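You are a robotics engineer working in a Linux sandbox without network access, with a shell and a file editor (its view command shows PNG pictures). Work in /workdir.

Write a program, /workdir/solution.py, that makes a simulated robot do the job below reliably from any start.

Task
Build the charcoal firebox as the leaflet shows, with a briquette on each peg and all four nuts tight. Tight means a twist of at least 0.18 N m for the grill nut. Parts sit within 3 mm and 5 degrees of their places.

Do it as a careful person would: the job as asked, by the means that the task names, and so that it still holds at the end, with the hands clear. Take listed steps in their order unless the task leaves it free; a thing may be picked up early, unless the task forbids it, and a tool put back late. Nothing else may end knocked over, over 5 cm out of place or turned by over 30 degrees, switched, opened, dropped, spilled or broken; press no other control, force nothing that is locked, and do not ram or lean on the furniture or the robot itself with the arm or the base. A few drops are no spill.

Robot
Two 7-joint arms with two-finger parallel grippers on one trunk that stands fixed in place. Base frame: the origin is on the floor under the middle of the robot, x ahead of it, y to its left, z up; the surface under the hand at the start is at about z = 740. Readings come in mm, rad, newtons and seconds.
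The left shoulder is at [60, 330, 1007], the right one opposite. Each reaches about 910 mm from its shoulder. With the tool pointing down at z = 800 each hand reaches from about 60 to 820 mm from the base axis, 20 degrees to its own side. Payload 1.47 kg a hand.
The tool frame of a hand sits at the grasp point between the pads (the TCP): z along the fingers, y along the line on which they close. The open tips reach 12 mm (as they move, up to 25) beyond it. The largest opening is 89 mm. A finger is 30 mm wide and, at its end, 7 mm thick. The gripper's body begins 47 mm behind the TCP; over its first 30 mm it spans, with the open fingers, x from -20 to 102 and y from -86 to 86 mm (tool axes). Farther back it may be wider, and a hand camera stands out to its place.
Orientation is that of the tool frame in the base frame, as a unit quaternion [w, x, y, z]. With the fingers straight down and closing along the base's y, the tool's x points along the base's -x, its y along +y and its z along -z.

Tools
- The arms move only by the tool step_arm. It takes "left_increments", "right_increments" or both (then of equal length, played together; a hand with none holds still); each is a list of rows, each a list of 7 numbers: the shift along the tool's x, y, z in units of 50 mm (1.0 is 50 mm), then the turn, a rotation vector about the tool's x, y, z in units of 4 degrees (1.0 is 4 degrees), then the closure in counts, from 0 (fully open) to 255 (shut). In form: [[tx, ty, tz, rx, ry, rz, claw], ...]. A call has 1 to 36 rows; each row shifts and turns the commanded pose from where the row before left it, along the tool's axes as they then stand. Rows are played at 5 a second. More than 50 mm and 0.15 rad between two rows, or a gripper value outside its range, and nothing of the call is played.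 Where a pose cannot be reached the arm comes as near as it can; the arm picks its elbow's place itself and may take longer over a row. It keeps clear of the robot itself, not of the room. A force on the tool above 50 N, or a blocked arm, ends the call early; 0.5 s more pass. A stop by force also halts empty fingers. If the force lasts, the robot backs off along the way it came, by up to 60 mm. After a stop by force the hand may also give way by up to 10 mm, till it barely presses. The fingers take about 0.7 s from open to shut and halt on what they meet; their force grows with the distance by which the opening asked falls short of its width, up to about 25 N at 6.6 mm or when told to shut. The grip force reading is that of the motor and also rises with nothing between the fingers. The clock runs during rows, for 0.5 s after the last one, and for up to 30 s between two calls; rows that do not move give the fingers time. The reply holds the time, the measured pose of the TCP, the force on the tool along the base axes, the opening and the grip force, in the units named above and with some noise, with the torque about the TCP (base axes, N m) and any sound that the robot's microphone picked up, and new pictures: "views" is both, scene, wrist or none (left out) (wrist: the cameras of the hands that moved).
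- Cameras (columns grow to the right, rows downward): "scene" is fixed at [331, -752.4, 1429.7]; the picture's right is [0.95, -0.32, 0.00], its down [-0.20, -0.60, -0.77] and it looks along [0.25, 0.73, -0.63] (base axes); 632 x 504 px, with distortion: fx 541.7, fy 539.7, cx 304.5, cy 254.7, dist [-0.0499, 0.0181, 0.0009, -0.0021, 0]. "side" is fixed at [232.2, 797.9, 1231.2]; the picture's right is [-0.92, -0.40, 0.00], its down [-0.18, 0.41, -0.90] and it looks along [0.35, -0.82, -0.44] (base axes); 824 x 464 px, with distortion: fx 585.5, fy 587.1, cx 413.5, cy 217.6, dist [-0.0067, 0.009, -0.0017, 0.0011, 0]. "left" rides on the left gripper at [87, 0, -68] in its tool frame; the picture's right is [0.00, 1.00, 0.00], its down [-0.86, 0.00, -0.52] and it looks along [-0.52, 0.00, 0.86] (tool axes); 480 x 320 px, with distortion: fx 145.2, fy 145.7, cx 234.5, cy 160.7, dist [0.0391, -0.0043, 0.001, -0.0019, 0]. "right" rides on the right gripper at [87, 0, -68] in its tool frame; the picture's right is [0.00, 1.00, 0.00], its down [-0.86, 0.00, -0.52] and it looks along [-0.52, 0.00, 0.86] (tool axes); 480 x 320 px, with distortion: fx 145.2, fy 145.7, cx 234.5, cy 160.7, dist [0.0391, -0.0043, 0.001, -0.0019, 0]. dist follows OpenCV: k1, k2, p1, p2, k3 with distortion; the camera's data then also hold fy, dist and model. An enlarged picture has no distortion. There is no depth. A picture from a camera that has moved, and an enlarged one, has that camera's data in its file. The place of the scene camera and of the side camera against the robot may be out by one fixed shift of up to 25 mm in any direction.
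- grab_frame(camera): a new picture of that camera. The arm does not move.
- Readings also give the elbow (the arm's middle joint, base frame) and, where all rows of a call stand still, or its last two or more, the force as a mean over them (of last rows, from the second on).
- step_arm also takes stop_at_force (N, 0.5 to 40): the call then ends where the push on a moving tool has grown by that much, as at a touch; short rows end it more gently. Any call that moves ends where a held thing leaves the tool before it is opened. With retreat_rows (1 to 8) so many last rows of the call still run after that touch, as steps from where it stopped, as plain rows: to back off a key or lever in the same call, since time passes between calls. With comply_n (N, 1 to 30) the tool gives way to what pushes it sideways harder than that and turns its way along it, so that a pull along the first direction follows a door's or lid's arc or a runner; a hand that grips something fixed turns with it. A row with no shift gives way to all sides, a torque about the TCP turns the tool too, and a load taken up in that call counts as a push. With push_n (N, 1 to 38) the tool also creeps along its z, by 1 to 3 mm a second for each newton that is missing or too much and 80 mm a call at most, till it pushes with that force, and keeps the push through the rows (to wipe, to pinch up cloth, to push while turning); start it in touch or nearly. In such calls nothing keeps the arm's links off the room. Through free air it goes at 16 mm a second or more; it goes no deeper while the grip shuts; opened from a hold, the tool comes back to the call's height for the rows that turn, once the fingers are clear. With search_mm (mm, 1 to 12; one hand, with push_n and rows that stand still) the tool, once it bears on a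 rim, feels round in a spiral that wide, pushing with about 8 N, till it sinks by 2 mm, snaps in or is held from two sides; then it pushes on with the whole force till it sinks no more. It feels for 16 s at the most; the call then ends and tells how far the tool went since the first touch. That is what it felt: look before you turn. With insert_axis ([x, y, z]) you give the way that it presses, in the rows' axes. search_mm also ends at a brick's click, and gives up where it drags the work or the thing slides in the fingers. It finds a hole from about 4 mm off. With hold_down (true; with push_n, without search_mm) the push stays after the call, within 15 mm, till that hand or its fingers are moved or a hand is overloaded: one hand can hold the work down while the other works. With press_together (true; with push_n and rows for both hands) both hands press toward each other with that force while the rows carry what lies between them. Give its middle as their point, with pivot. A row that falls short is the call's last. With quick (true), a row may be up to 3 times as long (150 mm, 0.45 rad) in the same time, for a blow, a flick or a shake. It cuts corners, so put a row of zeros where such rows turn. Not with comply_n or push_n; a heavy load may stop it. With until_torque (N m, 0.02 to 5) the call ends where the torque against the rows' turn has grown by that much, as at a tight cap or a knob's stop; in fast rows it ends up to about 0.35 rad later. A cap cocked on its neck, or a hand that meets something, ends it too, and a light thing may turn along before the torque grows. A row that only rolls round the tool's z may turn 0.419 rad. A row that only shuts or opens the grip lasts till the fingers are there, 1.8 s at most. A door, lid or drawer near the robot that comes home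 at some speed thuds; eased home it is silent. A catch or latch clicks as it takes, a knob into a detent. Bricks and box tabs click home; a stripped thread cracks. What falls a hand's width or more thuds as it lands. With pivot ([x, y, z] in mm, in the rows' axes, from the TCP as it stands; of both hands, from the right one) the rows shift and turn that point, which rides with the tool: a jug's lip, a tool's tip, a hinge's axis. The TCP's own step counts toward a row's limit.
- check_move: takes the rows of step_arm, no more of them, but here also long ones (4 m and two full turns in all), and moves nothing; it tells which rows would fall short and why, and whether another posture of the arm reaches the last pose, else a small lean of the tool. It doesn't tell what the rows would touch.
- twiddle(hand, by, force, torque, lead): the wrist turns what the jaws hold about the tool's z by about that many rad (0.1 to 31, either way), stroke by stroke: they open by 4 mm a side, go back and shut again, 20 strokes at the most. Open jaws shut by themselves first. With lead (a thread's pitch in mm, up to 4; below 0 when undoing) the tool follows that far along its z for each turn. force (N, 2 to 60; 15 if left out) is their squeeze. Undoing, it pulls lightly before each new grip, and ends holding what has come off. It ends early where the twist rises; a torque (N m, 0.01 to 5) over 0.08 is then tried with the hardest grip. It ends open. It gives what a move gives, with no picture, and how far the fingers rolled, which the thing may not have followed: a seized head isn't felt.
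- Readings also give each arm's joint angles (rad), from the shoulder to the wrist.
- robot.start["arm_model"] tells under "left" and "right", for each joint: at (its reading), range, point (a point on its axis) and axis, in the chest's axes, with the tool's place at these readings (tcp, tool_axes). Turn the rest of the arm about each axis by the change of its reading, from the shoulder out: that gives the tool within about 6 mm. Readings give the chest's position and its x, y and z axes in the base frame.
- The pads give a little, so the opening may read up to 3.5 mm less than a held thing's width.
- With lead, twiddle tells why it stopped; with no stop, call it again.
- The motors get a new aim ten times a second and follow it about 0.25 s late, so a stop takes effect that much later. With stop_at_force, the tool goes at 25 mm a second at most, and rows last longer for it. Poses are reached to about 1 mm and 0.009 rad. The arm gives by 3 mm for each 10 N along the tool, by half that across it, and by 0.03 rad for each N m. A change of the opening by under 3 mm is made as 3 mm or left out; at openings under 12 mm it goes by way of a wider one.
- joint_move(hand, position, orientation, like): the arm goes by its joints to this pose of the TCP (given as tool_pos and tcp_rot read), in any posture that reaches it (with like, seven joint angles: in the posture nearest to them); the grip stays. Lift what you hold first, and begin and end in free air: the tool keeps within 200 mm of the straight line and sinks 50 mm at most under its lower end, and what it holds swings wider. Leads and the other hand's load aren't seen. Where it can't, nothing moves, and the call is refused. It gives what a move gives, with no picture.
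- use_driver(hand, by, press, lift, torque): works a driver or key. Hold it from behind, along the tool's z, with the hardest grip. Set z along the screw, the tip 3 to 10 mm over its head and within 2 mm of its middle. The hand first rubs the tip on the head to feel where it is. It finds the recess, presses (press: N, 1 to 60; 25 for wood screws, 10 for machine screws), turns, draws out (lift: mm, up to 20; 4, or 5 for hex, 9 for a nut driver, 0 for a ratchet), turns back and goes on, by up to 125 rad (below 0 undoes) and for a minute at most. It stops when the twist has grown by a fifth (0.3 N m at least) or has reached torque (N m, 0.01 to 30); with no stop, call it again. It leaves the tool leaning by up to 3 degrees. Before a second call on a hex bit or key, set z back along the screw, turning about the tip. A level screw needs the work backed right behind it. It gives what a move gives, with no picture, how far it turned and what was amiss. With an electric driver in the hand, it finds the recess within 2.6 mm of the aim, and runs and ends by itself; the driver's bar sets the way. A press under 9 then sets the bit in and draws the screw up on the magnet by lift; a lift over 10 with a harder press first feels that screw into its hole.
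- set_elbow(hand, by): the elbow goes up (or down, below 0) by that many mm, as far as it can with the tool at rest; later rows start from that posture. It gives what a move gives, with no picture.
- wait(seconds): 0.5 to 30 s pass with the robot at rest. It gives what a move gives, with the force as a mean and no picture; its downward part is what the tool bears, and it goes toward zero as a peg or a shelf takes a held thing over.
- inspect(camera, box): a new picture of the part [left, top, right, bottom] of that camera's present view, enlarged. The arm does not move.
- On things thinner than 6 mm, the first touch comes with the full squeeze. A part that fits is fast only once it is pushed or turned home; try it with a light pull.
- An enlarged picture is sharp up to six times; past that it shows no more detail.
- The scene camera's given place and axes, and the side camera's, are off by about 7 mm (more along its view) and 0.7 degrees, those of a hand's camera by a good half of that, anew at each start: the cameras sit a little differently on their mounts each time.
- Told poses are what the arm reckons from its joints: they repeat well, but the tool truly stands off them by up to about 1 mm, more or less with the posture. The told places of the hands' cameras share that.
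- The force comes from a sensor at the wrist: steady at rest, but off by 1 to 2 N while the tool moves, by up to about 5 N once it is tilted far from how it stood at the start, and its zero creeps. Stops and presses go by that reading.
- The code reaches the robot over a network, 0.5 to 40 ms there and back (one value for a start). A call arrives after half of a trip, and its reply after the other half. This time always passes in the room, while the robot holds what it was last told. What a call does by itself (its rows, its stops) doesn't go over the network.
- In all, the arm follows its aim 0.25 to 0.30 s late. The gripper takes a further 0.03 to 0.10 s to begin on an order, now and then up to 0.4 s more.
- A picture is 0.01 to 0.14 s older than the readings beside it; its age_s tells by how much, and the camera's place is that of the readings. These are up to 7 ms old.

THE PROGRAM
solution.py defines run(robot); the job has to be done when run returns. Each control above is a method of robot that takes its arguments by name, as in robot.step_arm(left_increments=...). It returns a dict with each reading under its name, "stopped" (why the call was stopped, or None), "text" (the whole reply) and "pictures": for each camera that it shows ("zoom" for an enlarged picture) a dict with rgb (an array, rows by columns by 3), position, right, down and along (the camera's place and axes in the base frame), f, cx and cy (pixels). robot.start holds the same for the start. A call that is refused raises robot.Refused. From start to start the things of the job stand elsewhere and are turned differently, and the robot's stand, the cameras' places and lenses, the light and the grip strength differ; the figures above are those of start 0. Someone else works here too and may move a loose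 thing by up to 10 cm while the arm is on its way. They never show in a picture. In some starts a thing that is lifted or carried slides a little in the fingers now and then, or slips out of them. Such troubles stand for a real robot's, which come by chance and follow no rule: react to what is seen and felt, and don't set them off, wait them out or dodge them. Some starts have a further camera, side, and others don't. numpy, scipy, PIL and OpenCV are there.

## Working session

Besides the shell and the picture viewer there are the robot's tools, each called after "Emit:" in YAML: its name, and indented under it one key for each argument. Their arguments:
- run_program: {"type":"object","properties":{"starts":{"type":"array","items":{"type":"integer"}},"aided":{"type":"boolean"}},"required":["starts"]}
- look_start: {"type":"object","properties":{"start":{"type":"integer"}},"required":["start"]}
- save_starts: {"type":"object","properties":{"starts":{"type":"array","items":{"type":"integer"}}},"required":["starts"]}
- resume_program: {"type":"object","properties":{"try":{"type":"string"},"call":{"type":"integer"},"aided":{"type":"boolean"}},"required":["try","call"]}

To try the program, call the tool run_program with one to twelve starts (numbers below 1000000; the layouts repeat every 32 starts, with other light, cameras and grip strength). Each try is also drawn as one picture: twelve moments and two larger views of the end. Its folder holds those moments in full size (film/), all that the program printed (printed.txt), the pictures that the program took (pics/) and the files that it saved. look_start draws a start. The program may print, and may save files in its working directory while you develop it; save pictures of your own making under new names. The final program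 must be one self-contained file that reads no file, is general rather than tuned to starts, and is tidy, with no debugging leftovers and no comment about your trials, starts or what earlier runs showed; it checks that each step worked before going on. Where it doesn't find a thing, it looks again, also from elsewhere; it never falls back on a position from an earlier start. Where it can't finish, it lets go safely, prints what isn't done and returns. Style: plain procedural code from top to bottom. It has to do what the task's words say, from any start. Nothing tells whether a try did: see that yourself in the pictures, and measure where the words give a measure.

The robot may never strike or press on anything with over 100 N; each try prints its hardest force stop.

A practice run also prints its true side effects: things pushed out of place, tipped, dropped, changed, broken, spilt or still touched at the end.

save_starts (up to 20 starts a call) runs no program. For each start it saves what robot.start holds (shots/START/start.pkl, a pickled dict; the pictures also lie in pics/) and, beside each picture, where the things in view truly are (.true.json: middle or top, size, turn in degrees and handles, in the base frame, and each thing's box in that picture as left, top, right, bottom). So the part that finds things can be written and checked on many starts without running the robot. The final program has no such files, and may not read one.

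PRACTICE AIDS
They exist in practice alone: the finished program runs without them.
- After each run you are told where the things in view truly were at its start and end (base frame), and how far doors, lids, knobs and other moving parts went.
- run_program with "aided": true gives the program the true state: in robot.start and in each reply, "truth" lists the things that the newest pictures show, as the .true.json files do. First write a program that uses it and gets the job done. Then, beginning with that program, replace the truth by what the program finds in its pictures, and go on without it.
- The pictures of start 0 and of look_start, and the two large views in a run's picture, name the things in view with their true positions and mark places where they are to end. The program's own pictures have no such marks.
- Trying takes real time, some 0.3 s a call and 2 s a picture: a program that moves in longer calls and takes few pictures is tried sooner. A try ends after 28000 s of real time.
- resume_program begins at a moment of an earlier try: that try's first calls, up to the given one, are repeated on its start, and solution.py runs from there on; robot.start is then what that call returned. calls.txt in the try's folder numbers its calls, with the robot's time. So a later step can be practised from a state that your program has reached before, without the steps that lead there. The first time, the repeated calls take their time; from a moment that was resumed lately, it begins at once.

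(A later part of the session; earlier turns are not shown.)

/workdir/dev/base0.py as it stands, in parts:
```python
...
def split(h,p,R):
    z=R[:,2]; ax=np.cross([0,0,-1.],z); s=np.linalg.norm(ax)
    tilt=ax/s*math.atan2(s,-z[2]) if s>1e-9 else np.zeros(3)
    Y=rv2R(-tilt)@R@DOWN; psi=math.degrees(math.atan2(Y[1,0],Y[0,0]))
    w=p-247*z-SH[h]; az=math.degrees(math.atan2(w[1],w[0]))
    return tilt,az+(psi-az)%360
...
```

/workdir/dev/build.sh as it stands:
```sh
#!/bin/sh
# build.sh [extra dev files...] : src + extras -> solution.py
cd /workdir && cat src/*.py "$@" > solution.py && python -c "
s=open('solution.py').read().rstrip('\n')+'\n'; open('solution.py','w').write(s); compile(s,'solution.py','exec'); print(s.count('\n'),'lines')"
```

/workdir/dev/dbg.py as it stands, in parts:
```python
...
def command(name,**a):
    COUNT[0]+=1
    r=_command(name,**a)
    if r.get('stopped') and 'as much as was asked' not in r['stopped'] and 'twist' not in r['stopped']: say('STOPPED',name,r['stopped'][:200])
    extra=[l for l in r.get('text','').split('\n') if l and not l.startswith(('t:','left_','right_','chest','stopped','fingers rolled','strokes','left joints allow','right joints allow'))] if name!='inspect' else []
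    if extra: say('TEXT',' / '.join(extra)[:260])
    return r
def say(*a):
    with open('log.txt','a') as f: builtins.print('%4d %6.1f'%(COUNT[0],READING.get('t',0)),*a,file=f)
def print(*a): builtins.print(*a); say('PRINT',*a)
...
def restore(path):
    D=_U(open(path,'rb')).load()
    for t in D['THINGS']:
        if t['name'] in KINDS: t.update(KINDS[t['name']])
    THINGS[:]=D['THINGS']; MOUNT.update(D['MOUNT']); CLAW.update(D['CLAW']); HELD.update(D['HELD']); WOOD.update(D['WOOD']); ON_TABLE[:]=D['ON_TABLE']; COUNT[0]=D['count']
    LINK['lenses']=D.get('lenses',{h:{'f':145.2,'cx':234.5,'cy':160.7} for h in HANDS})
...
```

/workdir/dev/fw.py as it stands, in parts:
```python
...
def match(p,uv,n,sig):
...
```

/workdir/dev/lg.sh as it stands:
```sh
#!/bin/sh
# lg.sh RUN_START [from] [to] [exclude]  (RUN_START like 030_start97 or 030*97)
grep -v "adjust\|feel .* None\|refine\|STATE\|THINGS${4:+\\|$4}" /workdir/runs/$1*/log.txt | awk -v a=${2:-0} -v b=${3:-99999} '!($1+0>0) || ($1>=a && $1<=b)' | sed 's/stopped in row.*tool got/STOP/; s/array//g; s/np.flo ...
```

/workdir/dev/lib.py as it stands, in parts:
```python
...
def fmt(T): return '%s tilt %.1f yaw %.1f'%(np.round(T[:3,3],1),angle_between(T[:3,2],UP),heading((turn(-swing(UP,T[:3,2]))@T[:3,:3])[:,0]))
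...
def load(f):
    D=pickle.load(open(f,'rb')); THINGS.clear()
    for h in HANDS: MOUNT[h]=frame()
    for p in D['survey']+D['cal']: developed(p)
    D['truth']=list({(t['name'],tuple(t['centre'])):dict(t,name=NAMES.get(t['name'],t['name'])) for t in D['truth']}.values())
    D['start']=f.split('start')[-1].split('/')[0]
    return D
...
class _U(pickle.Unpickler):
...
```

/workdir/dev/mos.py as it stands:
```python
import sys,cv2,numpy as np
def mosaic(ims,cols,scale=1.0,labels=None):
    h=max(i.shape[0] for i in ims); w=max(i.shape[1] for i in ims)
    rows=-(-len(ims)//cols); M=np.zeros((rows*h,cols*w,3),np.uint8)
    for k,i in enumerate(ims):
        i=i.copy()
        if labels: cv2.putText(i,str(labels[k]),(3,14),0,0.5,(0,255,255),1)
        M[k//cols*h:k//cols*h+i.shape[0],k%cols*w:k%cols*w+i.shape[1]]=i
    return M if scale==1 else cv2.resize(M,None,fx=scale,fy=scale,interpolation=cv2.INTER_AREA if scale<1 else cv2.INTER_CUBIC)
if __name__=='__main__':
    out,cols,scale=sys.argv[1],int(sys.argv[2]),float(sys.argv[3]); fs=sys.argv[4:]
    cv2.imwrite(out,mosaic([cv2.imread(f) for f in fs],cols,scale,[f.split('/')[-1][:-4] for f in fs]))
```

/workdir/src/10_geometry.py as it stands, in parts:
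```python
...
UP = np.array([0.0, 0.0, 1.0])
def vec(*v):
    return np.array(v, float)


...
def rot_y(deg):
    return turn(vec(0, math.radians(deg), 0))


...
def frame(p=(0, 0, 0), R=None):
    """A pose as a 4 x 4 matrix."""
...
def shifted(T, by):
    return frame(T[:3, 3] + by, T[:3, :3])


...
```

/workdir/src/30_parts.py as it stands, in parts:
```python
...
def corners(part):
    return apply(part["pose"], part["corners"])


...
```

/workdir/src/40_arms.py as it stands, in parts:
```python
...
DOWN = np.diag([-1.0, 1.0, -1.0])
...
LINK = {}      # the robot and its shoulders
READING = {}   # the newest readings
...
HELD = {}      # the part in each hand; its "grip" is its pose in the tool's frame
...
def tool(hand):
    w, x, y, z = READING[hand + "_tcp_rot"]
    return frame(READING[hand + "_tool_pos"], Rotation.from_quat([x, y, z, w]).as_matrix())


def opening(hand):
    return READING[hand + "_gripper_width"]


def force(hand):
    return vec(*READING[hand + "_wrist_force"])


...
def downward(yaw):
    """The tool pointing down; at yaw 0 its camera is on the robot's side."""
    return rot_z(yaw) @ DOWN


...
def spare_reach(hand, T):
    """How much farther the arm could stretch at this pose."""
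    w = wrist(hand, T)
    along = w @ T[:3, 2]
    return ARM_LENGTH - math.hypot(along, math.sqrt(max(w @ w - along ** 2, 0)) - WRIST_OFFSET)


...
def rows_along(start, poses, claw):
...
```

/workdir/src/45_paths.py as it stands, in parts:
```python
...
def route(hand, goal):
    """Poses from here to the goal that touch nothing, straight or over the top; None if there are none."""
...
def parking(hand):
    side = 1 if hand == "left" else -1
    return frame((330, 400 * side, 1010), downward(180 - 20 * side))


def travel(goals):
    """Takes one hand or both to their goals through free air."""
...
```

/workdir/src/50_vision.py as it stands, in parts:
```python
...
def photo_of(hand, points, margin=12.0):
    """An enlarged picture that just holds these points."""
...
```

```bash
cd /workdir && grep -h "shut\|left the tool\|plan \|grip " runs/029_start26/log.txt runs/026_start26/log.txt | cut -c1-150; ls runs/030_start98/*.jpg | head -12; sed -n 55,66p runs/030_start98/calls.txt | cut -c1-400
```

```text
 546  739.5 plan nut left 0.7 37.5 [376.3 326.4 769. ] tilt 1.5 yaw -174.0 hearth [579.8  89.3 895.1] tilt 0.0 yaw 149.9
 553  748.7 shut 25.2 25.5
 556  751.4 grip [-0.7 -0.4  0. ] [-0.2 -0.5 -0. ]
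 560  757.8 grip [-0.1  0.2  0.1] [ 0.  -0.4  0. ]
 601  983.8 plan nut left 16.4 37.5 [515.9 563.7 773.3] tilt 29.1 yaw -90.7 hearth [573.  211.3 896.8] tilt 20.0 yaw 164.8
 608  992.9 shut 25.2 25.5
 611  995.6 grip [ 0.4 -0.   0. ] [0.  0.2 0. ]
 615 1002.9 grip [-0.3  0.3 -0.1] [0.1 0.1 0. ]
 641 1198.7 plan nut left 0.1 37.5 [530.8 434.1 776.3] tilt 0.5 yaw -167.4 hearth [459.7  89.4 895.4] tilt 0.1 yaw 149.8
 648 1206.8 shut 25.2 25.5
 651 1209.5 grip [-0.3  0.4  0.2] [ 0.2 -0.2  0. ]
 655 1216.3 grip [ 0.  -0.3  0.4] [ 0.1 -0.1  0. ]
 684 1411.2 plan nut left 0.7 37.5 [596.7 600.8 769. ] tilt 0.7 yaw -136.5 hearth [460.5 210.6 895.4] tilt 0.0 yaw 164.9
 691 1420.3 shut 25.9 25.5
 694 1423.0 grip [ 0.5  0.2 -0.4] [ 0.1 -0.2  0. ]
 698 1429.6 grip [ 0.2 -0.3  0.1] [ 0.1 -0.   0.1]
 731 1464.0 plan nut left 0.5 37.5 [459.9 210.1 895.4] tilt 1.7 yaw 158.4 hearth [459.4 204.  895.4] tilt 0.0 yaw 161.7
 739 1473.6 shut 25.9 25.5
 742 1476.3 grip [ 0.6 -0.1 -0.5] [-0.1 -0.4  0. ]
 746 1480.7 grip [ 0.4  0.1 -0.1] [-0.  -0.3  0.1]
 760 1497.8 plan nut right 1.7 37.5 [460.9 209.9 894.6] tilt 0.9 yaw -132.1 hearth [453.8 197.8 895.4] tilt 0.0 yaw -123.3
 769 1508.0 shut 25.5 25.5
 772 1510.7 grip [-0.3 -0.2  0.2] [-0.2  0.4  0. ]
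 776 1518.3 grip [-0.1 -0.4  0.2] [-0.3  0.1 -0. ]
 786 1542.6 grip [-0.3  0.5 -0.2] [0.  0.4 0. ]
 546  739.2 plan nut left 0.2 37.5 [376.4 326.4 769.6] tilt 0.3 yaw 179.9 hearth [579.8  89.3 889.1] tilt 0.0 yaw 149.9
 554  749.2 shut 25.5 25.5
 557  752.0 grip [ 0.3 -0.   0.5] [-0.1 -0.7  0.1]
 561  758.3 grip [ 0.2 -0.5  0.2] [0. 0. 0.]
 561  758.3 grip [ 0.7 -0.6 29.3] tilt 0.5 yaw -89.9
runs/030_start98/v0030_refit.jpg
runs/030_start98/v0033_last.jpg
runs/030_start98/v0040_grip.jpg
runs/030_start98/v0042_grip.jpg
runs/030_start98/v0051_refit.jpg
runs/030_start98/v0054_last.jpg
runs/030_start98/v0061_grip.jpg
runs/030_start98/v0072_refit.jpg
runs/030_start98/v0075_last.jpg
runs/030_start98/v0092_refit.jpg
runs/030_start98/v0095_last.jpg
runs/030_start98/v0102_grip.jpg
55 88.3 s step_arm
56 90.0 s step_arm
57 91.2 s step_arm
58 92.3 s step_arm
59 94.1 s step_arm
60 95.0 s step_arm
61 95.0 s inspect
62 96.2 s step_arm
63 98.2 s step_arm
64 98.2 s inspect
65 99.6 s step_arm
66 99.6 s inspect
```

```bash
cd /workdir && python dev/mos.py pics/a.png 3 1.0 runs/030_start98/v0061_grip.jpg runs/030_start98/v0102_grip.jpg runs/029_start26/v0556_grip.jpg && cat runs/030_start98/printed.txt | head -30; ls runs/030_start98/ | grep -v "^v0\|^case\|^state"; ls runs/030_start98/film | head -20
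```

```text
Looking again: the nut slipped out of the fingers.
Looking again: the nut slipped out of the fingers.
Looking again: the nut slipped out of the fingers.
Trying again: the left hand fell short of its goal.
Trying again: the left hand fell short of its goal.
Trying again: the left hand fell short of its goal.
Trying again: the left hand fell short of its goal.
Trying again: the left hand fell short of its goal.
Trying again: the left hand fell short of its goal.
Trying again: the left hand fell short of its goal.
Trying again: the left hand fell short of its goal.
Trying again: the left hand fell short of its goal.
Stopped, as the post would not go to its place. Not done: post, post, post, post, side panel, side panel, side panel, front panel, slide, grill, nut, nut, nut, nut.
calls.txt
film
film.png
log.txt
pics
printed.txt
solution.py
00_0s.png
01_41s.png
02_72s.png
03_108s.png
04_150s.png
05_187s.png
06_268s.png
07_332s.png
08_460s.png
09_637s.png
10_708s.png
11_811s.png
```

View /workdir/pics/a.png

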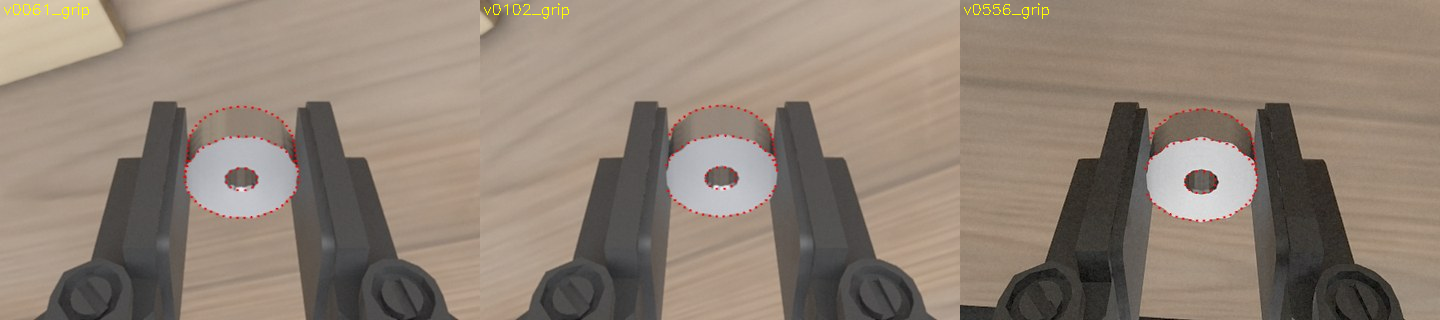

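```bash
cd /workdir && cat > dev/lifts.py <<'E'
import sys,re,glob
for f in sorted(glob.glob('runs/%s*/log.txt'%sys.argv[1])):
    out=[]; cur=None
    for l in open(f):
        m=re.match(r'\s*(\d+)\s+([\d.]+) (.*)',l)
        if not m: continue
        t=float(m[2]); s=m[3]
        if s.startswith('plan '): name=re.match(r'plan (.*?) (left|right)',s); name=name[1].split()[0][:5]+name[2][0].upper()
        elif s.startswith('shut'): cur=[name,t,'']; out.append(cur)
        elif s.startswith('pinch'): cur=None
        elif s.startswith('grip [') and cur:
            v=[float(x) for x in re.findall(r'-?\d+\.?\d*',s)]
            if max(map(abs,v[:3]))>2 or max(map(abs,v[3:6]))>3: cur[2]+=' slid(%.0f,%.0f|%.0f@%.0fs)'%(v[0],v[2],v[4],t-cur[1])
        elif 'STOPPED' in s and 'left the tool' in s and cur: cur[2]+=' FELL@%.1fs'%(t-cur[1])
    print(f.split('/')[1],'; '.join(c[0]+c[2] for c in out))
E
python dev/lifts.py 030; python dev/lifts.py 02
```

```text
030_start100 ashR FELL@10.3s
030_start101 ashR slid(-1,6|-0@33s); grateR slid(4,27|17@3s) FELL@3.6s; grateR; briquR; briquR; briquR; briquR; postL; postL; postL; postL; sideL slid(-0,7|1@13s); sideL; sideL; frontL; nutL FELL@1.7s; nutL; slideL; slideL; grillR; nutL; nutL
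030_start102 ashR; nutL FELL@1.6s; nutL
030_start103 nutR FELL@1.5s; nutL
030_start96 nutR; ashR slid(-1,9|-0@3s) slid(1,-3|1@8s); grateR slid(2,28|14@3s) FELL@3.7s; grateR; briquR; briquR; briquR slid(2,-1|0@11s) slid(-0,-15|-0@42s) slid(-2,-4|-1@54s); briquL slid(-0,-12|-1@38s) slid(0,-10|-0@91s); briquL slid(-1,-16|-0@28s) slid(-2,-2|-0@46s); briquL slid(0,-18|-0@21s); briquL slid(-1,-16|0@20s) slid(-0,-3|-1@49s); briquL slid(-1,-19|-1@21s); briquL slid(-1,-12|-0@39s) slid(-1,-8|-1@95s); briquL slid(0,-16|-0@27s) slid(-1,-5|-1@116s)
030_start97 
030_start98 ashL; nutL FELL@3.9s; nutL FELL@1.3s; nutL FELL@4.0s; ashL; grateR; briquR; briquR; briquR; briquR; postL; postL; postL; postL; postL; postL; postL; postL; postL
030_start99 nutL; ashL; grateL; briquL; briquR; briquR slid(1,11|0@3s); briquL; postL; postL; postL; postL; sideL; sideL; sideL slid(0,-4|-3@3s) slid(-0,5|3@8s); frontL; slideL; slideL slid(-2,-0|16@15s); slideL slid(-0,0|4@41s); slideL; grillR
020_start26 briquR
021_start26 briquR; briquR; briquR; briquR; postL; postL; postL; postL
022_start26 sideL; sideL; sideL; frontL
023_start26 slideL
025_start26 slideL; slideL; grillR
026_start26 nutL slid(1,29|-90@9s)
029_start26 nutL; nutL; nutL; nutL; nutL; nutR
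```

```bash
cd /workdir && cat > dev/t20.py <<'E'
def run(robot):
    chest = vec(*robot.start["chest position"])
    LINK.update(robot=robot, left=chest + (60, 330, 0), right=chest + (60, -330, 0))
    READING.update(robot.start); restore(glob.glob('/workdir/runs/030_start98/case_0061_check_grip.pkl')[0]); READING.update(robot.start)
    h='left'; nut=HELD[h]; ims=[]
    for k in range(14):
        r=command('step_arm',left_increments=[[0,0,-0.08,0,0,0,255]])
        p=photo_of(h,corners(nut),25); ims.append(p['rgb'][...,::-1])
        say(k,opening(h),READING['left_gripper_force'],force(h),r['stopped'])
    cv2.imwrite('seq.jpg',np.vstack([np.hstack([cv2.resize(i,None,fx=.5,fy=.5) for i in ims[a:a+7]]) for a in (0,7)]))
E
echo "RESUME,LAST=None,99" > dev/cfg.py; dev/build.sh dev/dbg.py dev/cfg.py dev/t20.py
```

```text
2002 lines
```

Emit:
resume_program:
  try: "030_start98"
  call: 58

```text
start 98: the program ran to its end; ended at 103 s after 28 calls; force stops 0; side effects: fb nut3 is still touched; picture: runs/031_start98/film.png
truly, at the start (base frame, mm): cast iron hearth middle [646.0, 56.0, 755.0], turned 93.0 degrees; corner post middle [582.0, 211.0, 810.0], turned -88.0 degrees; corner post middle [644.0, 213.0, 810.0], turned -88.0 degrees; corner post middle [706.0, 215.0, 810.0], turned -88.0 degrees; corner post middle [768.0, 217.0, 810.0], turned -88.0 degrees; side panel middle [669.0, 364.0, 792.0], turned -88.0 degrees; side panel middle [717.0, 366.0, 792.0], turned -88.0 degrees; side panel middle [765.0, 367.0, 792.0], turned -88.0 degrees; front panel middle [618.0, 362.0, 792.0], turned -88.0 degrees; draft slide middle [604.0, 473.0, 747.0], turned -147.0 degrees; ash pan middle [476.0, -81.0, 756.0], turned -39.0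 degrees; fire grate middle [532.0, -224.0, 766.0], turned -88.0 degrees; hex briquette middle [610.0, -315.0, 768.0], turned 24.0 degrees; hex briquette middle [649.0, -243.0, 768.0], turned 81.0 degrees; hex briquette middle [529.0, -303.0, 768.0], turned -97.0 degrees; hex briquette middle [765.0, -296.0, 768.0], turned -177.0 degrees
truly, at the end (base frame, mm): cast iron hearth middle [646.0, 56.0, 755.0], turned 93.0 degrees; corner post middle [582.0, 211.0, 810.0], turned -88.0 degrees; corner post middle [644.0, 213.0, 810.0], turned -88.0 degrees; corner post middle [706.0, 215.0, 810.0], turned -88.0 degrees; corner post middle [768.0, 217.0, 810.0], turned -88.0 degrees; side panel middle [669.0, 364.0, 792.0], turned -88.0 degrees; side panel middle [717.0, 366.0, 792.0], turned -88.0 degrees; side panel middle [765.0, 367.0, 792.0], turned -88.0 degrees; front panel middle [618.0, 362.0, 792.0], turned -88.0 degrees; draft slide middle [604.0, 473.0, 747.0], turned -147.0 degrees; ash pan middle [374.0, -120.0, 748.0], turned -45.0 degrees; fire grate middle [532.0, -224.0, 766.0], turned -88.0 degrees; hex briquette middle [610.0, -315.0, 768.0], turned 24.0 degrees; hex briquette middle [649.0, -243.0, 768.0], turned 81.0 degrees; hex briquette middle [529.0, -303.0, 768.0], turned -97.0 degrees; hex briquette middle [765.0, -296.0, 768.0], turned -177.0 degrees
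```

```bash
cd /workdir && cat runs/031_start98/log.txt | cut -c1-160
```

```text
  63   93.1 0 26.0 27.7 [ 0.4 -0.4 -0.6] None
  65   93.9 1 26.0 27.6 [ 0.6  0.2 -0.9] None
  67   94.6 2 26.0 28.0 [-0.2 -0.3 -0.6] None
  69   95.4 3 26.0 27.9 [ 0.2 -0.1 -0.6] None
  71   96.2 4 26.0 27.9 [ 0.1 -0.3 -0.7] None
  73   97.0 5 26.0 28.4 [-0.1 -0.2 -0.9] None
  75   97.8 6 26.0 28.0 [ 0.4 -0.2 -0.9] None
  77   98.5 7 26.0 27.6 [ 0.3  0.1 -0.7] None
  79   99.3 8 26.0 27.8 [-0.2 -0.2 -0.7] None
  81  100.1 9 26.0 27.2 [ 0.  -0.1 -1.3] None
  83  100.9 10 26.0 28.4 [ 0.6  0.  -0.5] None
  85  101.7 11 26.0 28.4 [ 0.2 -0.1 -1. ] None
  87  102.4 12 26.0 28.1 [ 0.7 -0.2 -1. ] None
  89  103.2 13 26.0 28.4 [ 0.3  0.  -0.5] None
```

View /workdir/runs/031_start98/seq.jpg

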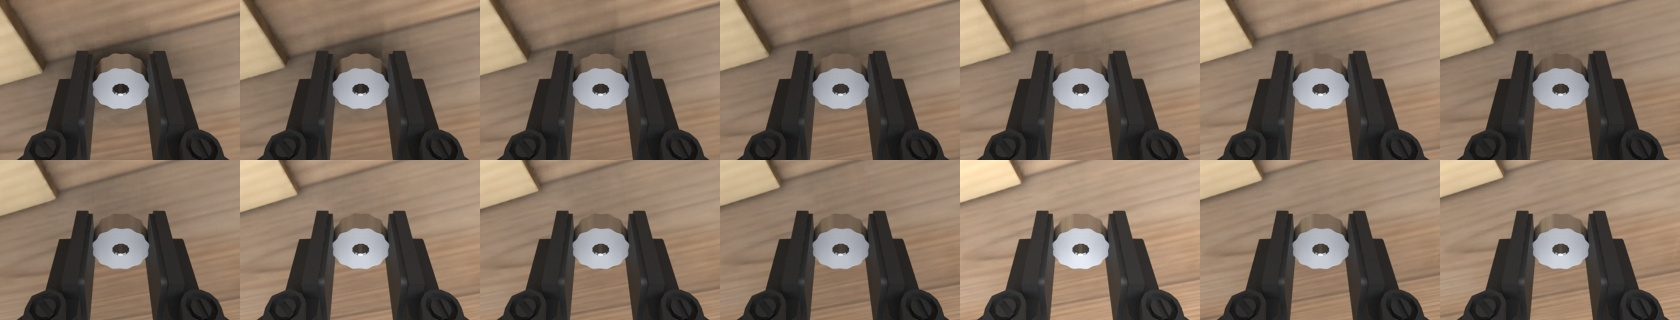

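```bash
cd /workdir; sed -i "s/'left joints allow','right joints allow'/'left joints allow','right joints allow','stops so far'/" dev/dbg.py; for s in 98 99 101 102; do echo == $s; grep -B3 -A2 -m2 "off goal" runs/030_start$s/log.txt | grep -v "refine\|adjust\|stops so far" | sed 's/  */ /g' | cut -c1-330; done
```

```text
== 98
 339 463.2 grip [-1.2 -0.6 0.9] [ 0.3 0. -0.2]
 340 466.1 TEXT left hand out of reach, approached as far as the arm can: row 8 (row 8: joint 1 at its end (1 is at the shoulder); short by 31.0 mm and 0.0 rad)
 340 466.1 off goal left [696.7 -4.8 888.5] tilt 8.0 yaw -177.4 [683.2 23.2 949.2] tilt 8.1 yaw -177.2 [3.061, -1.21, -1.621, 0.974, -1.358, 1.649, 0.944] ['left hand out of reach, approached as far as the arm can: row 8 (row 8: joint 1 at its end (1 is at the shoulder); short by 31.0 mm and 0.0 rad)']
 341 466.8 TEXT left hand out of reach, approached as far as the arm can: row 1 (row 1: joint 1 at its end (1 is at the shoulder); short by 12.0 mm and 0.0 rad)
 341 466.8 PRINT Trying again: the left hand fell short of its goal.
--
 370 501.6 grip [-0.1 -0.3 1. ] [ 0.1 0.1 -0.1]
 371 504.8 TEXT left hand out of reach, approached as far as the arm can: row 8 (row 8: joint 1 at its end (1 is at the shoulder); short by 30.0 mm and 0.0 rad)
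 371 504.8 off goal left [695.7 -4.6 888.4] tilt 7.9 yaw -177.3 [681. 21.9 949.2] tilt 8.0 yaw -177.4 [3.056, -1.225, -1.59, 0.981, -1.382, 1.662, 0.951] ['left hand out of reach, approached as far as the arm can: row 8 (row 8: joint 1 at its end (1 is at the shoulder); short by 30.0 mm and 0.0 rad)']
 372 505.5 TEXT left hand out of reach, approached as far as the arm can: row 1 (row 1: joint 1 at its end (1 is at the shoulder); short by 9.0 mm and 0.0 rad)
 372 505.5 PRINT Trying again: the left hand fell short of its goal.
== 99
 599 849.7 grip [ 0.1 -0. -0. ] [-0.3 0.2 0.1]
 600 853.2 off goal left [531.8 107.4 900.4] tilt 4.7 yaw -172.8 [532.5 103.9 913.1] tilt 5.7 yaw -172.9 [-0.565, 0.384, 1.131, 1.984, -0.501, 0.965, 0.932] []
 601 854.3 PRINT Trying again: the left hand fell short of its goal.
--
 766 1062.1 grip [-0.5 -0.2 0.6] [ 0.6 0.2 -0. ]
 767 1064.3 off goal right [615.1 114. 916.9] tilt 11.8 yaw -83.3 [637.3 50.6 914.7] tilt 12.0 yaw -85.3 [3.06, -1.281, -1.621, 1.051, -1.169, 1.501, -0.677] ['right hand out of reach, approached as far as the arm can: row 6 (row 6: joint 1 at its end (1 is at the shoulder); short by 22.0 mm and 0.017 rad)']
 768 1065.1 PRINT Trying again: the right hand fell short of its goal.
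== 101
 82 126.7 base lost 0.22930167136157006
 89 145.8 off goal right [610.6 111.7 825.4] tilt 1.8 yaw -176.5 [613.4 109.5 827.2] tilt 1.8 yaw -176.4 [0.461, 1.152, 0.581, 0.749, -0.567, 1.367, 0.799] []
 93 151.4 grip [-0.6 0.2 6.3] [ 0.3 -0.3 0.1]
--
 389 524.5 grip [ 0.3 0.4 -0. ] [-0. -0.3 0.1]
 390 530.5 TEXT left hand out of reach, approached as far as the arm can: row 26 (row 26: joint 1 at its end (1 is at the shoulder); short by 8.0 mm and 0.087 rad)
 390 530.5 off goal left [675.4 71.9 966.5] tilt 0.3 yaw 93.4 [675.6 79.1 989.5] tilt 0.4 yaw 98.4 [3.061, -1.148, -1.625, 0.794, -1.22, 1.82, -0.677] ['left hand out of reach, approached as far as the arm can: row 26 (row 26: joint 1 at its end (1 is at the shoulder); short by 8.0 mm and 0.087 rad)']
 394 534.6 grip [-0.3 -0.1 7.4] [-0.1 0.6 -0.4]
== 102
 107 154.0 off goal right [ 297.4 -154. 885.5] tilt 26.5 yaw -113.0 [ 329.2 -221.8 872.8] tilt 32.5 yaw -156.8 [-2.004, 1.874, 1.716, 2.932, -1.312, 1.36, 0.525] ["right hand out of reach, approached as far as the arm can: row 1 (row 1: the arm would meet the robot's body; short by 9.0 mm and 0.122 rad)"]
 108 154.8 PRINT Trying again: the right hand fell short of its goal.
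 108 154.8 STATE before move
 111 157.3 off goal right [ 297.4 -154. 885.5] tilt 26.5 yaw -113.0 [ 329.4 -221.5 873.1] tilt 32.5 yaw -156.8 [-2.007, 1.845, 1.719, 2.934, -1.3, 1.332, 0.52] ["right hand out of reach, approached as far as the arm can: row 1 (row 1: the arm would meet the robot's body; short by 9.0 mm and 0.14 rad)"]
 112 158.1 PRINT Trying again: the right hand fell short of its goal.
```

```bash
cd /workdir && cat > dev/post.py <<'E'
import sys; sys.path.insert(0,'/workdir/dev')
from lib import *
import lib
run,h=sys.argv[1],sys.argv[2]; last=None
for f in sorted(glob.glob('/workdir/runs/%s/case_*.pkl'%run)):
    D=lib._U(open(f,'rb')).load(); R=D['READING']; q=np.array(R[h+'_joint angles']); READING.update(R)
    if last is None or np.abs(q-last).max()>float(sys.argv[3]): print(D['count'],q,np.round(R[h+'_elbow']),fmt(tool(h)@frame(R=DOWN)),round(spare_reach(h,tool(h)))); last=q
E
python - <<'E'
import pickle,numpy as np
np.set_printoptions(precision=2,suppress=True,linewidth=170)
S=pickle.load(open('/workdir/shots/2/start.pkl','rb'))
for h in ('left','right'):
    m=S['arm_model'][h]
    print(h,{k:v for k,v in m.items() if k!='joints'})
    for j in m['joints']: print(j)
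E
python dev/post.py 030_start98 left 0.5 | head -30; echo; python dev/post.py 030_start102 right 0.4 | head -20
```

```text
left {'at': [0.68138, -0.28519, -0.24644, 2.02668, -0.06964, 1.39242, -2.68432], 'range': [[-3.05433, 3.05433], [-2.02458, 2.05949], [-3.05433, 3.05433], [-0.05236, 3.15905], [-3.05433, 3.05433], [-1.65806, 3.10669], [-3.05433, 3.05433]], 'point': [[60.0, 330.0, 0.0], [60.0, 330.0, 0.0], [-4.0, 381.9, 281.2], [42.0, 361.1, 295.5], [359.2, 211.2, 310.8], [359.2, 211.2, 310.8], [427.3, 177.6, 213.8]], 'axis': [[0.0, 0.0, -1.0], [0.6299, 0.7767, 0.0], [0.2186, -0.1773, -0.9596], [0.429, 0.9007, -0.0686], [-0.8832, 0.4342, 0.1775], [0.4412, 0.8974, -0.0002], [0.0001, 0.0002, 1.0]], 'slides': [False, False, False, False, False, False, False], 'tcp': [427.3, 177.6, 64.0], 'tool_axes': [[-1.0, -0.0004, 0.0001], [-0.0004, 1.0, -0.0002], [-0.0001, -0.0002, -1.0]]}
12 [ 0.88 -0.58 -0.31  2.37 -0.36  1.12  0.72] [  -4.  433. 1279.] [ 404.8  179.4 1050.9] tilt 15.9 yaw -179.8 292
30 [ 2.33 -1.7  -1.36  2.27 -1.55  1.3   1.03] [297. 508. 979.] [444.2   2.9 887.1] tilt 29.7 yaw 157.0 293
40 [ 2.89 -1.45 -1.51  1.64 -1.45  1.62  0.72] [ 354.  351. 1047.] [503.6 -46.5 827.3] tilt 0.5 yaw 141.5 139
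51 [ 1.43 -1.68 -1.64  2.68 -1.55  1.05  0.53] [ 71. 625. 972.] [422.9 210.2 824. ] tilt 34.3 yaw 156.6 414
61 [ 2.24 -1.31 -1.53  2.17 -1.34  1.46  0.96] [ 277.  518. 1085.] [477.3 142.6 818.3] tilt 0.5 yaw 162.4 265
68 [ 2.08 -1.13 -0.96  2.42 -1.11  1.57  1.51] [ 221.  529. 1159.] [370.6 114.7 981.2] tilt 15.9 yaw 179.9 331
72 [ 1.46 -1.54 -1.64  2.74 -1.51  0.93  0.61] [  78.  627. 1013.] [397.3 187.1 825.4] tilt 33.7 yaw 157.0 433
82 [ 2.28 -1.2  -1.57  2.23 -1.27  1.36  0.79] [ 278.  502. 1115.] [447.7 119.7 812.4] tilt 0.7 yaw 149.0 278
88 [ 1.89 -1.03 -1.03  2.37 -1.1   1.42  1.27] [ 177.  542. 1180.] [432.6 160.1 981. ] tilt 16.1 yaw -180.0 314
92 [ 1.62 -1.3  -1.5   2.74 -1.48  0.89  1.36] [ 127.  608. 1088.] [390.2 157.4 838.6] tilt 26.8 yaw -173.3 431
102 [ 2.28 -1.12 -1.58  2.23 -1.21  1.3   0.78] [ 271.  497. 1134.] [447.9 120.2 817.9] tilt 0.7 yaw 149.9 277
109 [ 2.06 -0.96 -0.9   2.46 -0.99  1.44  1.58] [ 201.  507. 1201.] [329.9  84.3 980.7] tilt 16.4 yaw 179.9 338
113 [ 1.49 -1.61 -0.74  2.37 -0.93  2.14  0.55] [  71.  626. 1033.] [ 331.4  400.2 1010.1] tilt 0.2 yaw 159.9 325
158 [ 2.4  -1.43 -1.43  2.38 -1.42  1.09  1.26] [ 308.  487. 1057.] [352.7 -40.5 884.3] tilt 27.2 yaw 157.0 325
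168 [ 2.95 -1.27 -1.62  1.82 -1.29  1.45  0.81] [ 346.  333. 1090.] [406.1 -88.7 821.9] tilt 0.2 yaw 134.6 178
197 [ 1.82 -1.71 -1.19  2.49 -1.66  1.23 -1.14] [179. 602. 984.] [507.9 165.3 980.3] tilt 42.8 yaw 47.2 359
226 [ 2.42 -1.31 -1.44  1.18 -0.72  1.51  2.52] [ 306.  477. 1090.] [ 677.7  193.5 1012.4] tilt 40.6 yaw -67.2 53
257 [ 0.51 -0.39 -0.13  2.69  0.02  0.06  2.12] [   9.  366. 1298.] [ 497.4  153.6 1002.2] tilt 44.5 yaw -78.9 377
287 [ 0.9   0.36 -1.05  1.75  1.01  1.4   1.17] [ 175.  258. 1272.] [ 600.2  186.7 1017.9] tilt 38.9 yaw -89.0 156
316 [ 1.44 -0.67 -1.39  2.28  0.17  0.68  0.64] [  89.  509. 1243.] [546.6 249.9 993.2] tilt 46.9 yaw -136.3 264
339 [ 2.42 -0.37 -2.11  2.02 -0.48  0.84  0.61] [ 188.  382. 1271.] [581.6 210.2 899.4] tilt 8.1 yaw -177.7 204
345 [ 2.19 -1.29 -1.44  1.95 -1.38  1.5   1.04] [ 264.  527. 1096.] [582.1 210.4 885.4] tilt 8.2 yaw -178.4 208
358 [ 1.62 -1.61 -1.25  2.4  -1.37  1.28  1.01] [ 124.  621. 1013.] [510.4 265.8 936.6] tilt 30.4 yaw -173.2 327
370 [ 2.2  -1.26 -1.42  1.93 -1.35  1.53  1.05] [ 264.  524. 1104.] [580.9 210.3 899.7] tilt 7.9 yaw -177.7 204
391 [ 1.62 -1.62 -1.25  2.4  -1.38  1.3   1.02] [ 126.  620. 1010.] [510.2 265.5 936.6] tilt 30.2 yaw -172.8 327
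401 [ 2.19 -1.28 -1.41  1.94 -1.37  1.54  1.05] [ 264.  526. 1098.] [580.8 211.  899.3] tilt 8.3 yaw -178.3 206
421 [ 1.63 -1.64 -1.24  2.39 -1.39  1.32  1.02] [ 128.  620. 1002.] [511.  265.6 936.1] tilt 30.4 yaw -173.0 327
431 [ 2.2  -1.29 -1.4   1.94 -1.38  1.55  1.06] [ 265.  526. 1096.] [580.5 211.1 898.8] tilt 8.2 yaw -177.9 205
453 [ 1.63 -1.65 -1.24  2.4  -1.4   1.32  1.03] [ 126.  620. 1002.] [509.6 265.3 936.2] tilt 30.5 yaw -172.5 329
463 [ 2.2  -1.31 -1.4   1.93 -1.38  1.57  1.04] [ 267.  526. 1092.] [581.8 210.8 899.5] tilt 8.0 yaw -178.4 204

12 [-0.16 -0.65  0.01  2.46  0.06  1.05 -0.16] [ -73. -308. 1272.] [ 414.8 -371.2 1049.5] tilt 16.1 yaw 179.9 311
29 [-0.06 -0.03  1.    2.47 -0.97  0.78  1.6 ] [  83. -287. 1301.] [391.1 -53.5 868. ] tilt 37.9 yaw -175.3 334
40 [-0.26  0.55  0.92  1.98 -0.56  0.89  0.91] [ 244. -336. 1241.] [498.1 -46.1 829. ] tilt 0.1 yaw -177.4 198
42 [-0.99  0.29  1.61  2.6  -0.53  0.63  0.29] [ 148. -369. 1288.] [ 343.3 -103.9  800.5] tilt 0.8 yaw -135.1 358
52 [-2.19  1.13  2.38  2.45 -0.68  1.65  0.14] [ -55. -553. 1167.] [ 331.5 -400.6 1008.8] tilt 0.3 yaw -159.6 327Traceback (most recent call last):
  File "<stdin>", line 7, in <module>
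KeyError: 'joints'
```

```bash
cd /workdir && cat > dev/t21.py <<'E'
def quat(R):
    x,y,z,w=Rotation.from_matrix(R).as_quat(); return [w,x,y,z]
def post(tag,h): say(tag,np.array(READING[h+'_joint angles']),READING[h+'_elbow'],fmt(tool(h)@frame(R=DOWN)))
def jm(h,T,like):
    try: r=command('joint_move',hand=h,position=list(map(float,T[:3,3])),orientation=list(map(float,quat(T[:3,:3]))),like=like); post('jm',h)
    except Trouble as t: say(t)
def run(robot):
    chest = vec(*robot.start["chest position"])
    LINK.update(robot=robot, left=chest + (60, 330, 0), right=chest + (60, -330, 0))
    restore('/workdir/runs/030_start98/case_0345_check_grip.pkl'); READING.update(robot.start)
    h='left'; post('begin',h)
    goal=frame((696.7,-4.8,888.5),rot_y(-8)@downward(-177.4))
    rows=rows_along(tool(h),route(h,goal),255.); r=robot.check_move(left_increments=rows); say({k:v for k,v in r.items() if k!='pictures'})
    N=frame((560,300,1060),downward(180))
    travel({h:N}); post('neutral',h)
    jm(h,N,[-1.2,1.2,1.5,2.0,-1.2,1.5,0.5])
    rows=rows_along(tool(h),route(h,goal),255.); r=robot.check_move(left_increments=rows); say({k:v for k,v in r.items() if k!='pictures'})
    jm(h,N,[0.06,0.1,0.0,1.5,0.0,1.4,0.0])
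    rows=rows_along(tool(h),route(h,goal),255.); r=robot.check_move(left_increments=rows); say({k:v for k,v in r.items() if k!='pictures'})
    for T in (shifted(goal,40*UP),frame((400,100,950),downward(150)),parking(h),frame((700,400,980),downward(90)),frame((400,0,950),downward(270)),shifted(goal,40*UP),parking(h),frame((550,500,950),downward(180)),shifted(goal,40*UP)):
        try: travel({h:T})
        except Trouble as t: say(t)
        post('go',h)
    r=command('set_elbow',hand=h,by=300); post('elbow',h)
    travel({h:parking(h)}); post('park',h)
    r=command('set_elbow',hand=h,by=300); post('elbow',h)
E
dev/build.sh dev/dbg.py dev/cfg.py dev/t21.py
```

```text
2018 lines
```

Emit:
resume_program:
  try: "030_start98"
  call: 345

```text
start 98: the program crashed; ended at 472 s after 0 calls; force stops 0; side effects: none; picture: runs/032_start98/film.png
truly, at the start (base frame, mm): cast iron hearth middle [646.0, 56.0, 755.0], turned 93.0 degrees; corner post middle [582.0, 211.0, 810.0], turned -88.0 degrees; corner post middle [644.0, 213.0, 810.0], turned -88.0 degrees; corner post middle [706.0, 215.0, 810.0], turned -88.0 degrees; corner post middle [768.0, 217.0, 810.0], turned -88.0 degrees; side panel middle [669.0, 364.0, 792.0], turned -88.0 degrees; side panel middle [717.0, 366.0, 792.0], turned -88.0 degrees; side panel middle [765.0, 367.0, 792.0], turned -88.0 degrees; front panel middle [618.0, 362.0, 792.0], turned -88.0 degrees; draft slide middle [604.0, 473.0, 747.0], turned -147.0 degrees; ash pan middle [476.0, -81.0, 756.0], turned -39.0 degrees; fire grate middle [532.0, -224.0, 766.0], turned -88.0 degrees; hex briquette middle [610.0, -315.0, 768.0], turned 24.0 degrees; hex briquette middle [649.0, -243.0, 768.0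], turned 81.0 degrees; hex briquette middle [529.0, -303.0, 768.0], turned -97.0 degrees; hex briquette middle [765.0, -296.0, 768.0], turned -177.0 degrees
truly, at the end (base frame, mm): cast iron hearth middle [633.0, 53.0, 755.0], turned 93.0 degrees; corner post middle [582.0, 211.0, 810.0], turned -88.0 degrees; corner post middle [644.0, 213.0, 810.0], turned -88.0 degrees; corner post middle [706.0, 215.0, 810.0], turned -88.0 degrees; corner post middle [768.0, 217.0, 810.0], turned -88.0 degrees; side panel middle [669.0, 364.0, 792.0], turned -88.0 degrees; side panel middle [717.0, 366.0, 792.0], turned -88.0 degrees; side panel middle [765.0, 367.0, 792.0], turned -88.0 degrees; front panel middle [618.0, 362.0, 792.0], turned -88.0 degrees; draft slide middle [604.0, 473.0, 747.0], turned -147.0 degrees; ash pan middle [377.0, -119.0, 748.0], turned -46.0 degrees; fire grate middle [635.0, 51.0, 784.0], turned -89.0 degrees; hex briquette middle [660.0, 75.0, 797.0], turned 93.0 degrees; hex briquette middle [610.0, 24.0, 797.0], turned 92.0 degrees; hex briquette middle [661.0, 26.0, 797.0], turned -90.0 degrees; hex briquette middle [609.0, 75.0, 797.0], turned -149.0 degrees
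Traceback (most recent call last):
  File "solution.py", line 2005, in run
    rows=rows_along(tool(h),route(h,goal),255.); r=robot.check_move(left_increments=rows); say({k:v for k,v in r.items() if k!='pictures'})
  File "solution.py", line 491, in rows_along
    for T in poses:
             ^^^^^
TypeError: 'NoneType' object is not iterable
```

```bash
cd /workdir && W=150 dev/lg.sh 030_start98 165 242 "stops so far"; python dev/mos.py pics/a.png 2 0.8 runs/030_start98/v0168_grip.jpg runs/030_start98/v0172_build.jpg runs/030_start98/v0178_build.jpg runs/030_start98/v0197_build.jpg
```

```text
 165 229.6 shut 2.4 2
 168 232.3 grip [-0.4 -0.1 0.6] [ 1.1 -0.1 -0.1]
 172 237.9 grip [ 0.4 -0.2 -0.3] [0.6 0.1 0. ]
 172 237.9 build [0.43 0.1 ] 0.62 [0.61] [ 0.2 0.7 -0.1] []
 174 242.2 peck (0, 0) -4.2
 174 242.2 short -0.2
 178 244.7 build [0.35 0.07] 0.6 [0.65] [0.3 0.5 0.4] []
 178 244.7 seat ash pan 0.65 0.7 0.1
 182 250.8 refit grate [0.71] [-0.4 -1.1 0.8] [ 532.9 -224.6 747.7] tilt 0.1 yaw 2.1
 182 250.8 plan grate right 1.5 88.8 [ 532.9 -224.6 779.6] tilt 0.1 yaw -132.9 hearth [633.6 53.1 807.3] tilt 0.1 yaw -132.1
 185 253.9 last look 0.66 [0.3 0. ]
 189 259.8 shut 78.8 78.8
 192 262.5 grip [-0.7 0.2 0.6] [-0.1 0.2 0.3]
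 197 272.3 grip [ 0.4 0.2 -0.3] [0. 0.5 0. ]
 197 272.3 build [0.79 0.11] 0.59 [0.64, 0.63] [ 0. -0.9 -0.1] [([0.4, 0.4, 0. ])]
 203 280.1 peck (0, 0) -7.0
 204 281.2 short -0.0
 208 283.7 build [0.6 0.11] 0.57 [0.59] [-0.5 -0.7 -0.1] []
 208 283.7 seat grate 0.59 0.7 0.3
 212 290.6 refit briquette [0.69, 0.69] [-0.6 0.4 -0.2] [ 529.8 -302.6 745.8] tilt 0.1 yaw 22.8
 212 290.6 plan briquette right 6.3 47.0 [ 527.1 -302.3 791. ] tilt 10.1 yaw 172.8 hearth [657.4 29.3 831. ] tilt 10.1 yaw -177.0
 215 294.1 last look 0.64 [1.1 0.2]
 219 299.4 shut 32.8 33
 222 302.1 grip [-0.3 0.3 -0.2] [ 0. -0.7 -0.1]
 226 312.1 grip [ 0.5 -0.3 -0.6] [ 0.1 0.3 -0.5]
 226 312.1 build [0.71 0.1 ] 0.63 [0.59, 0.44] [-0.4 -0.3 -0.1] [([ 0.7, -0.3, -0. ])]
 232 319.7 peck (0, 0) -8.0
 234 322.8 short -0.9
 238 324.9 build [0.6 0.03] 0.65 [0.46] [-0.3 0. -0.3] []
 238 324.9 seat briquette 0.46 0.9 0.6
 242 330.6 refit briquette [0.69, 0.69] [-0.5 -0.1 -0.9] [ 610.4 -314.8 745.9] tilt 0.2 yaw 23.6
 242 330.6 plan briquette right 6.2 47.0 [ 607.6 -314.5 791.1] tilt 10.2 yaw 173.6 hearth [656.6 77. 831.1] tilt 10.0 yaw -117.1
```

View /workdir/pics/a.png

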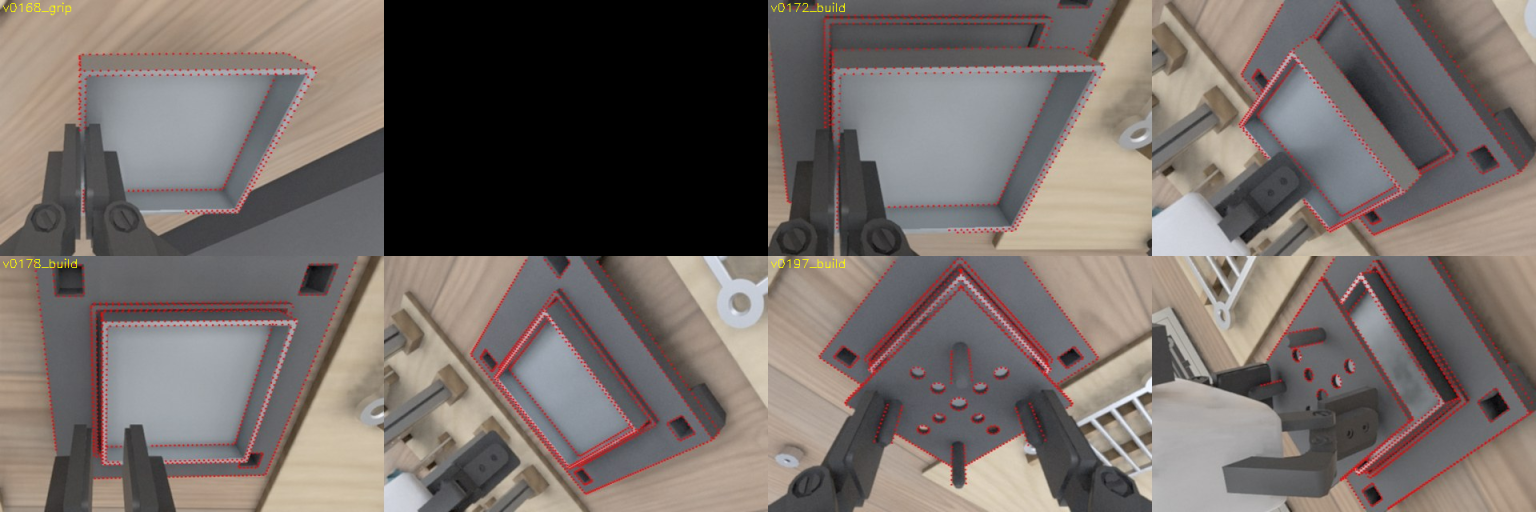

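```bash
cd /workdir && ls runs/032_start98 runs/032_start98/film; python - <<'E'
import cv2
a=cv2.imread('runs/030_start98/film.png'); b=cv2.imread('runs/032_start98/film.png'); print(a.shape,b.shape)
h=a.shape[0]
cv2.imwrite('pics/a.png',cv2.vconcat([a[int(h*0.55):],b[int(b.shape[0]*0.55):]]) if a.shape[1]==b.shape[1] else a)
E
```

```text
runs/032_start98:
calls.txt
film
film.png
log.txt
pics
printed.txt
solution.py

runs/032_start98/film:
00_91s.png
01_111s.png
02_125s.png
03_149s.png
04_176s.png
05_209s.png
06_233s.png
07_274s.png
08_323s.png
09_378s.png
10_421s.png
11_472s.png
(1000, 1280, 3) (1000, 1280, 3)
```

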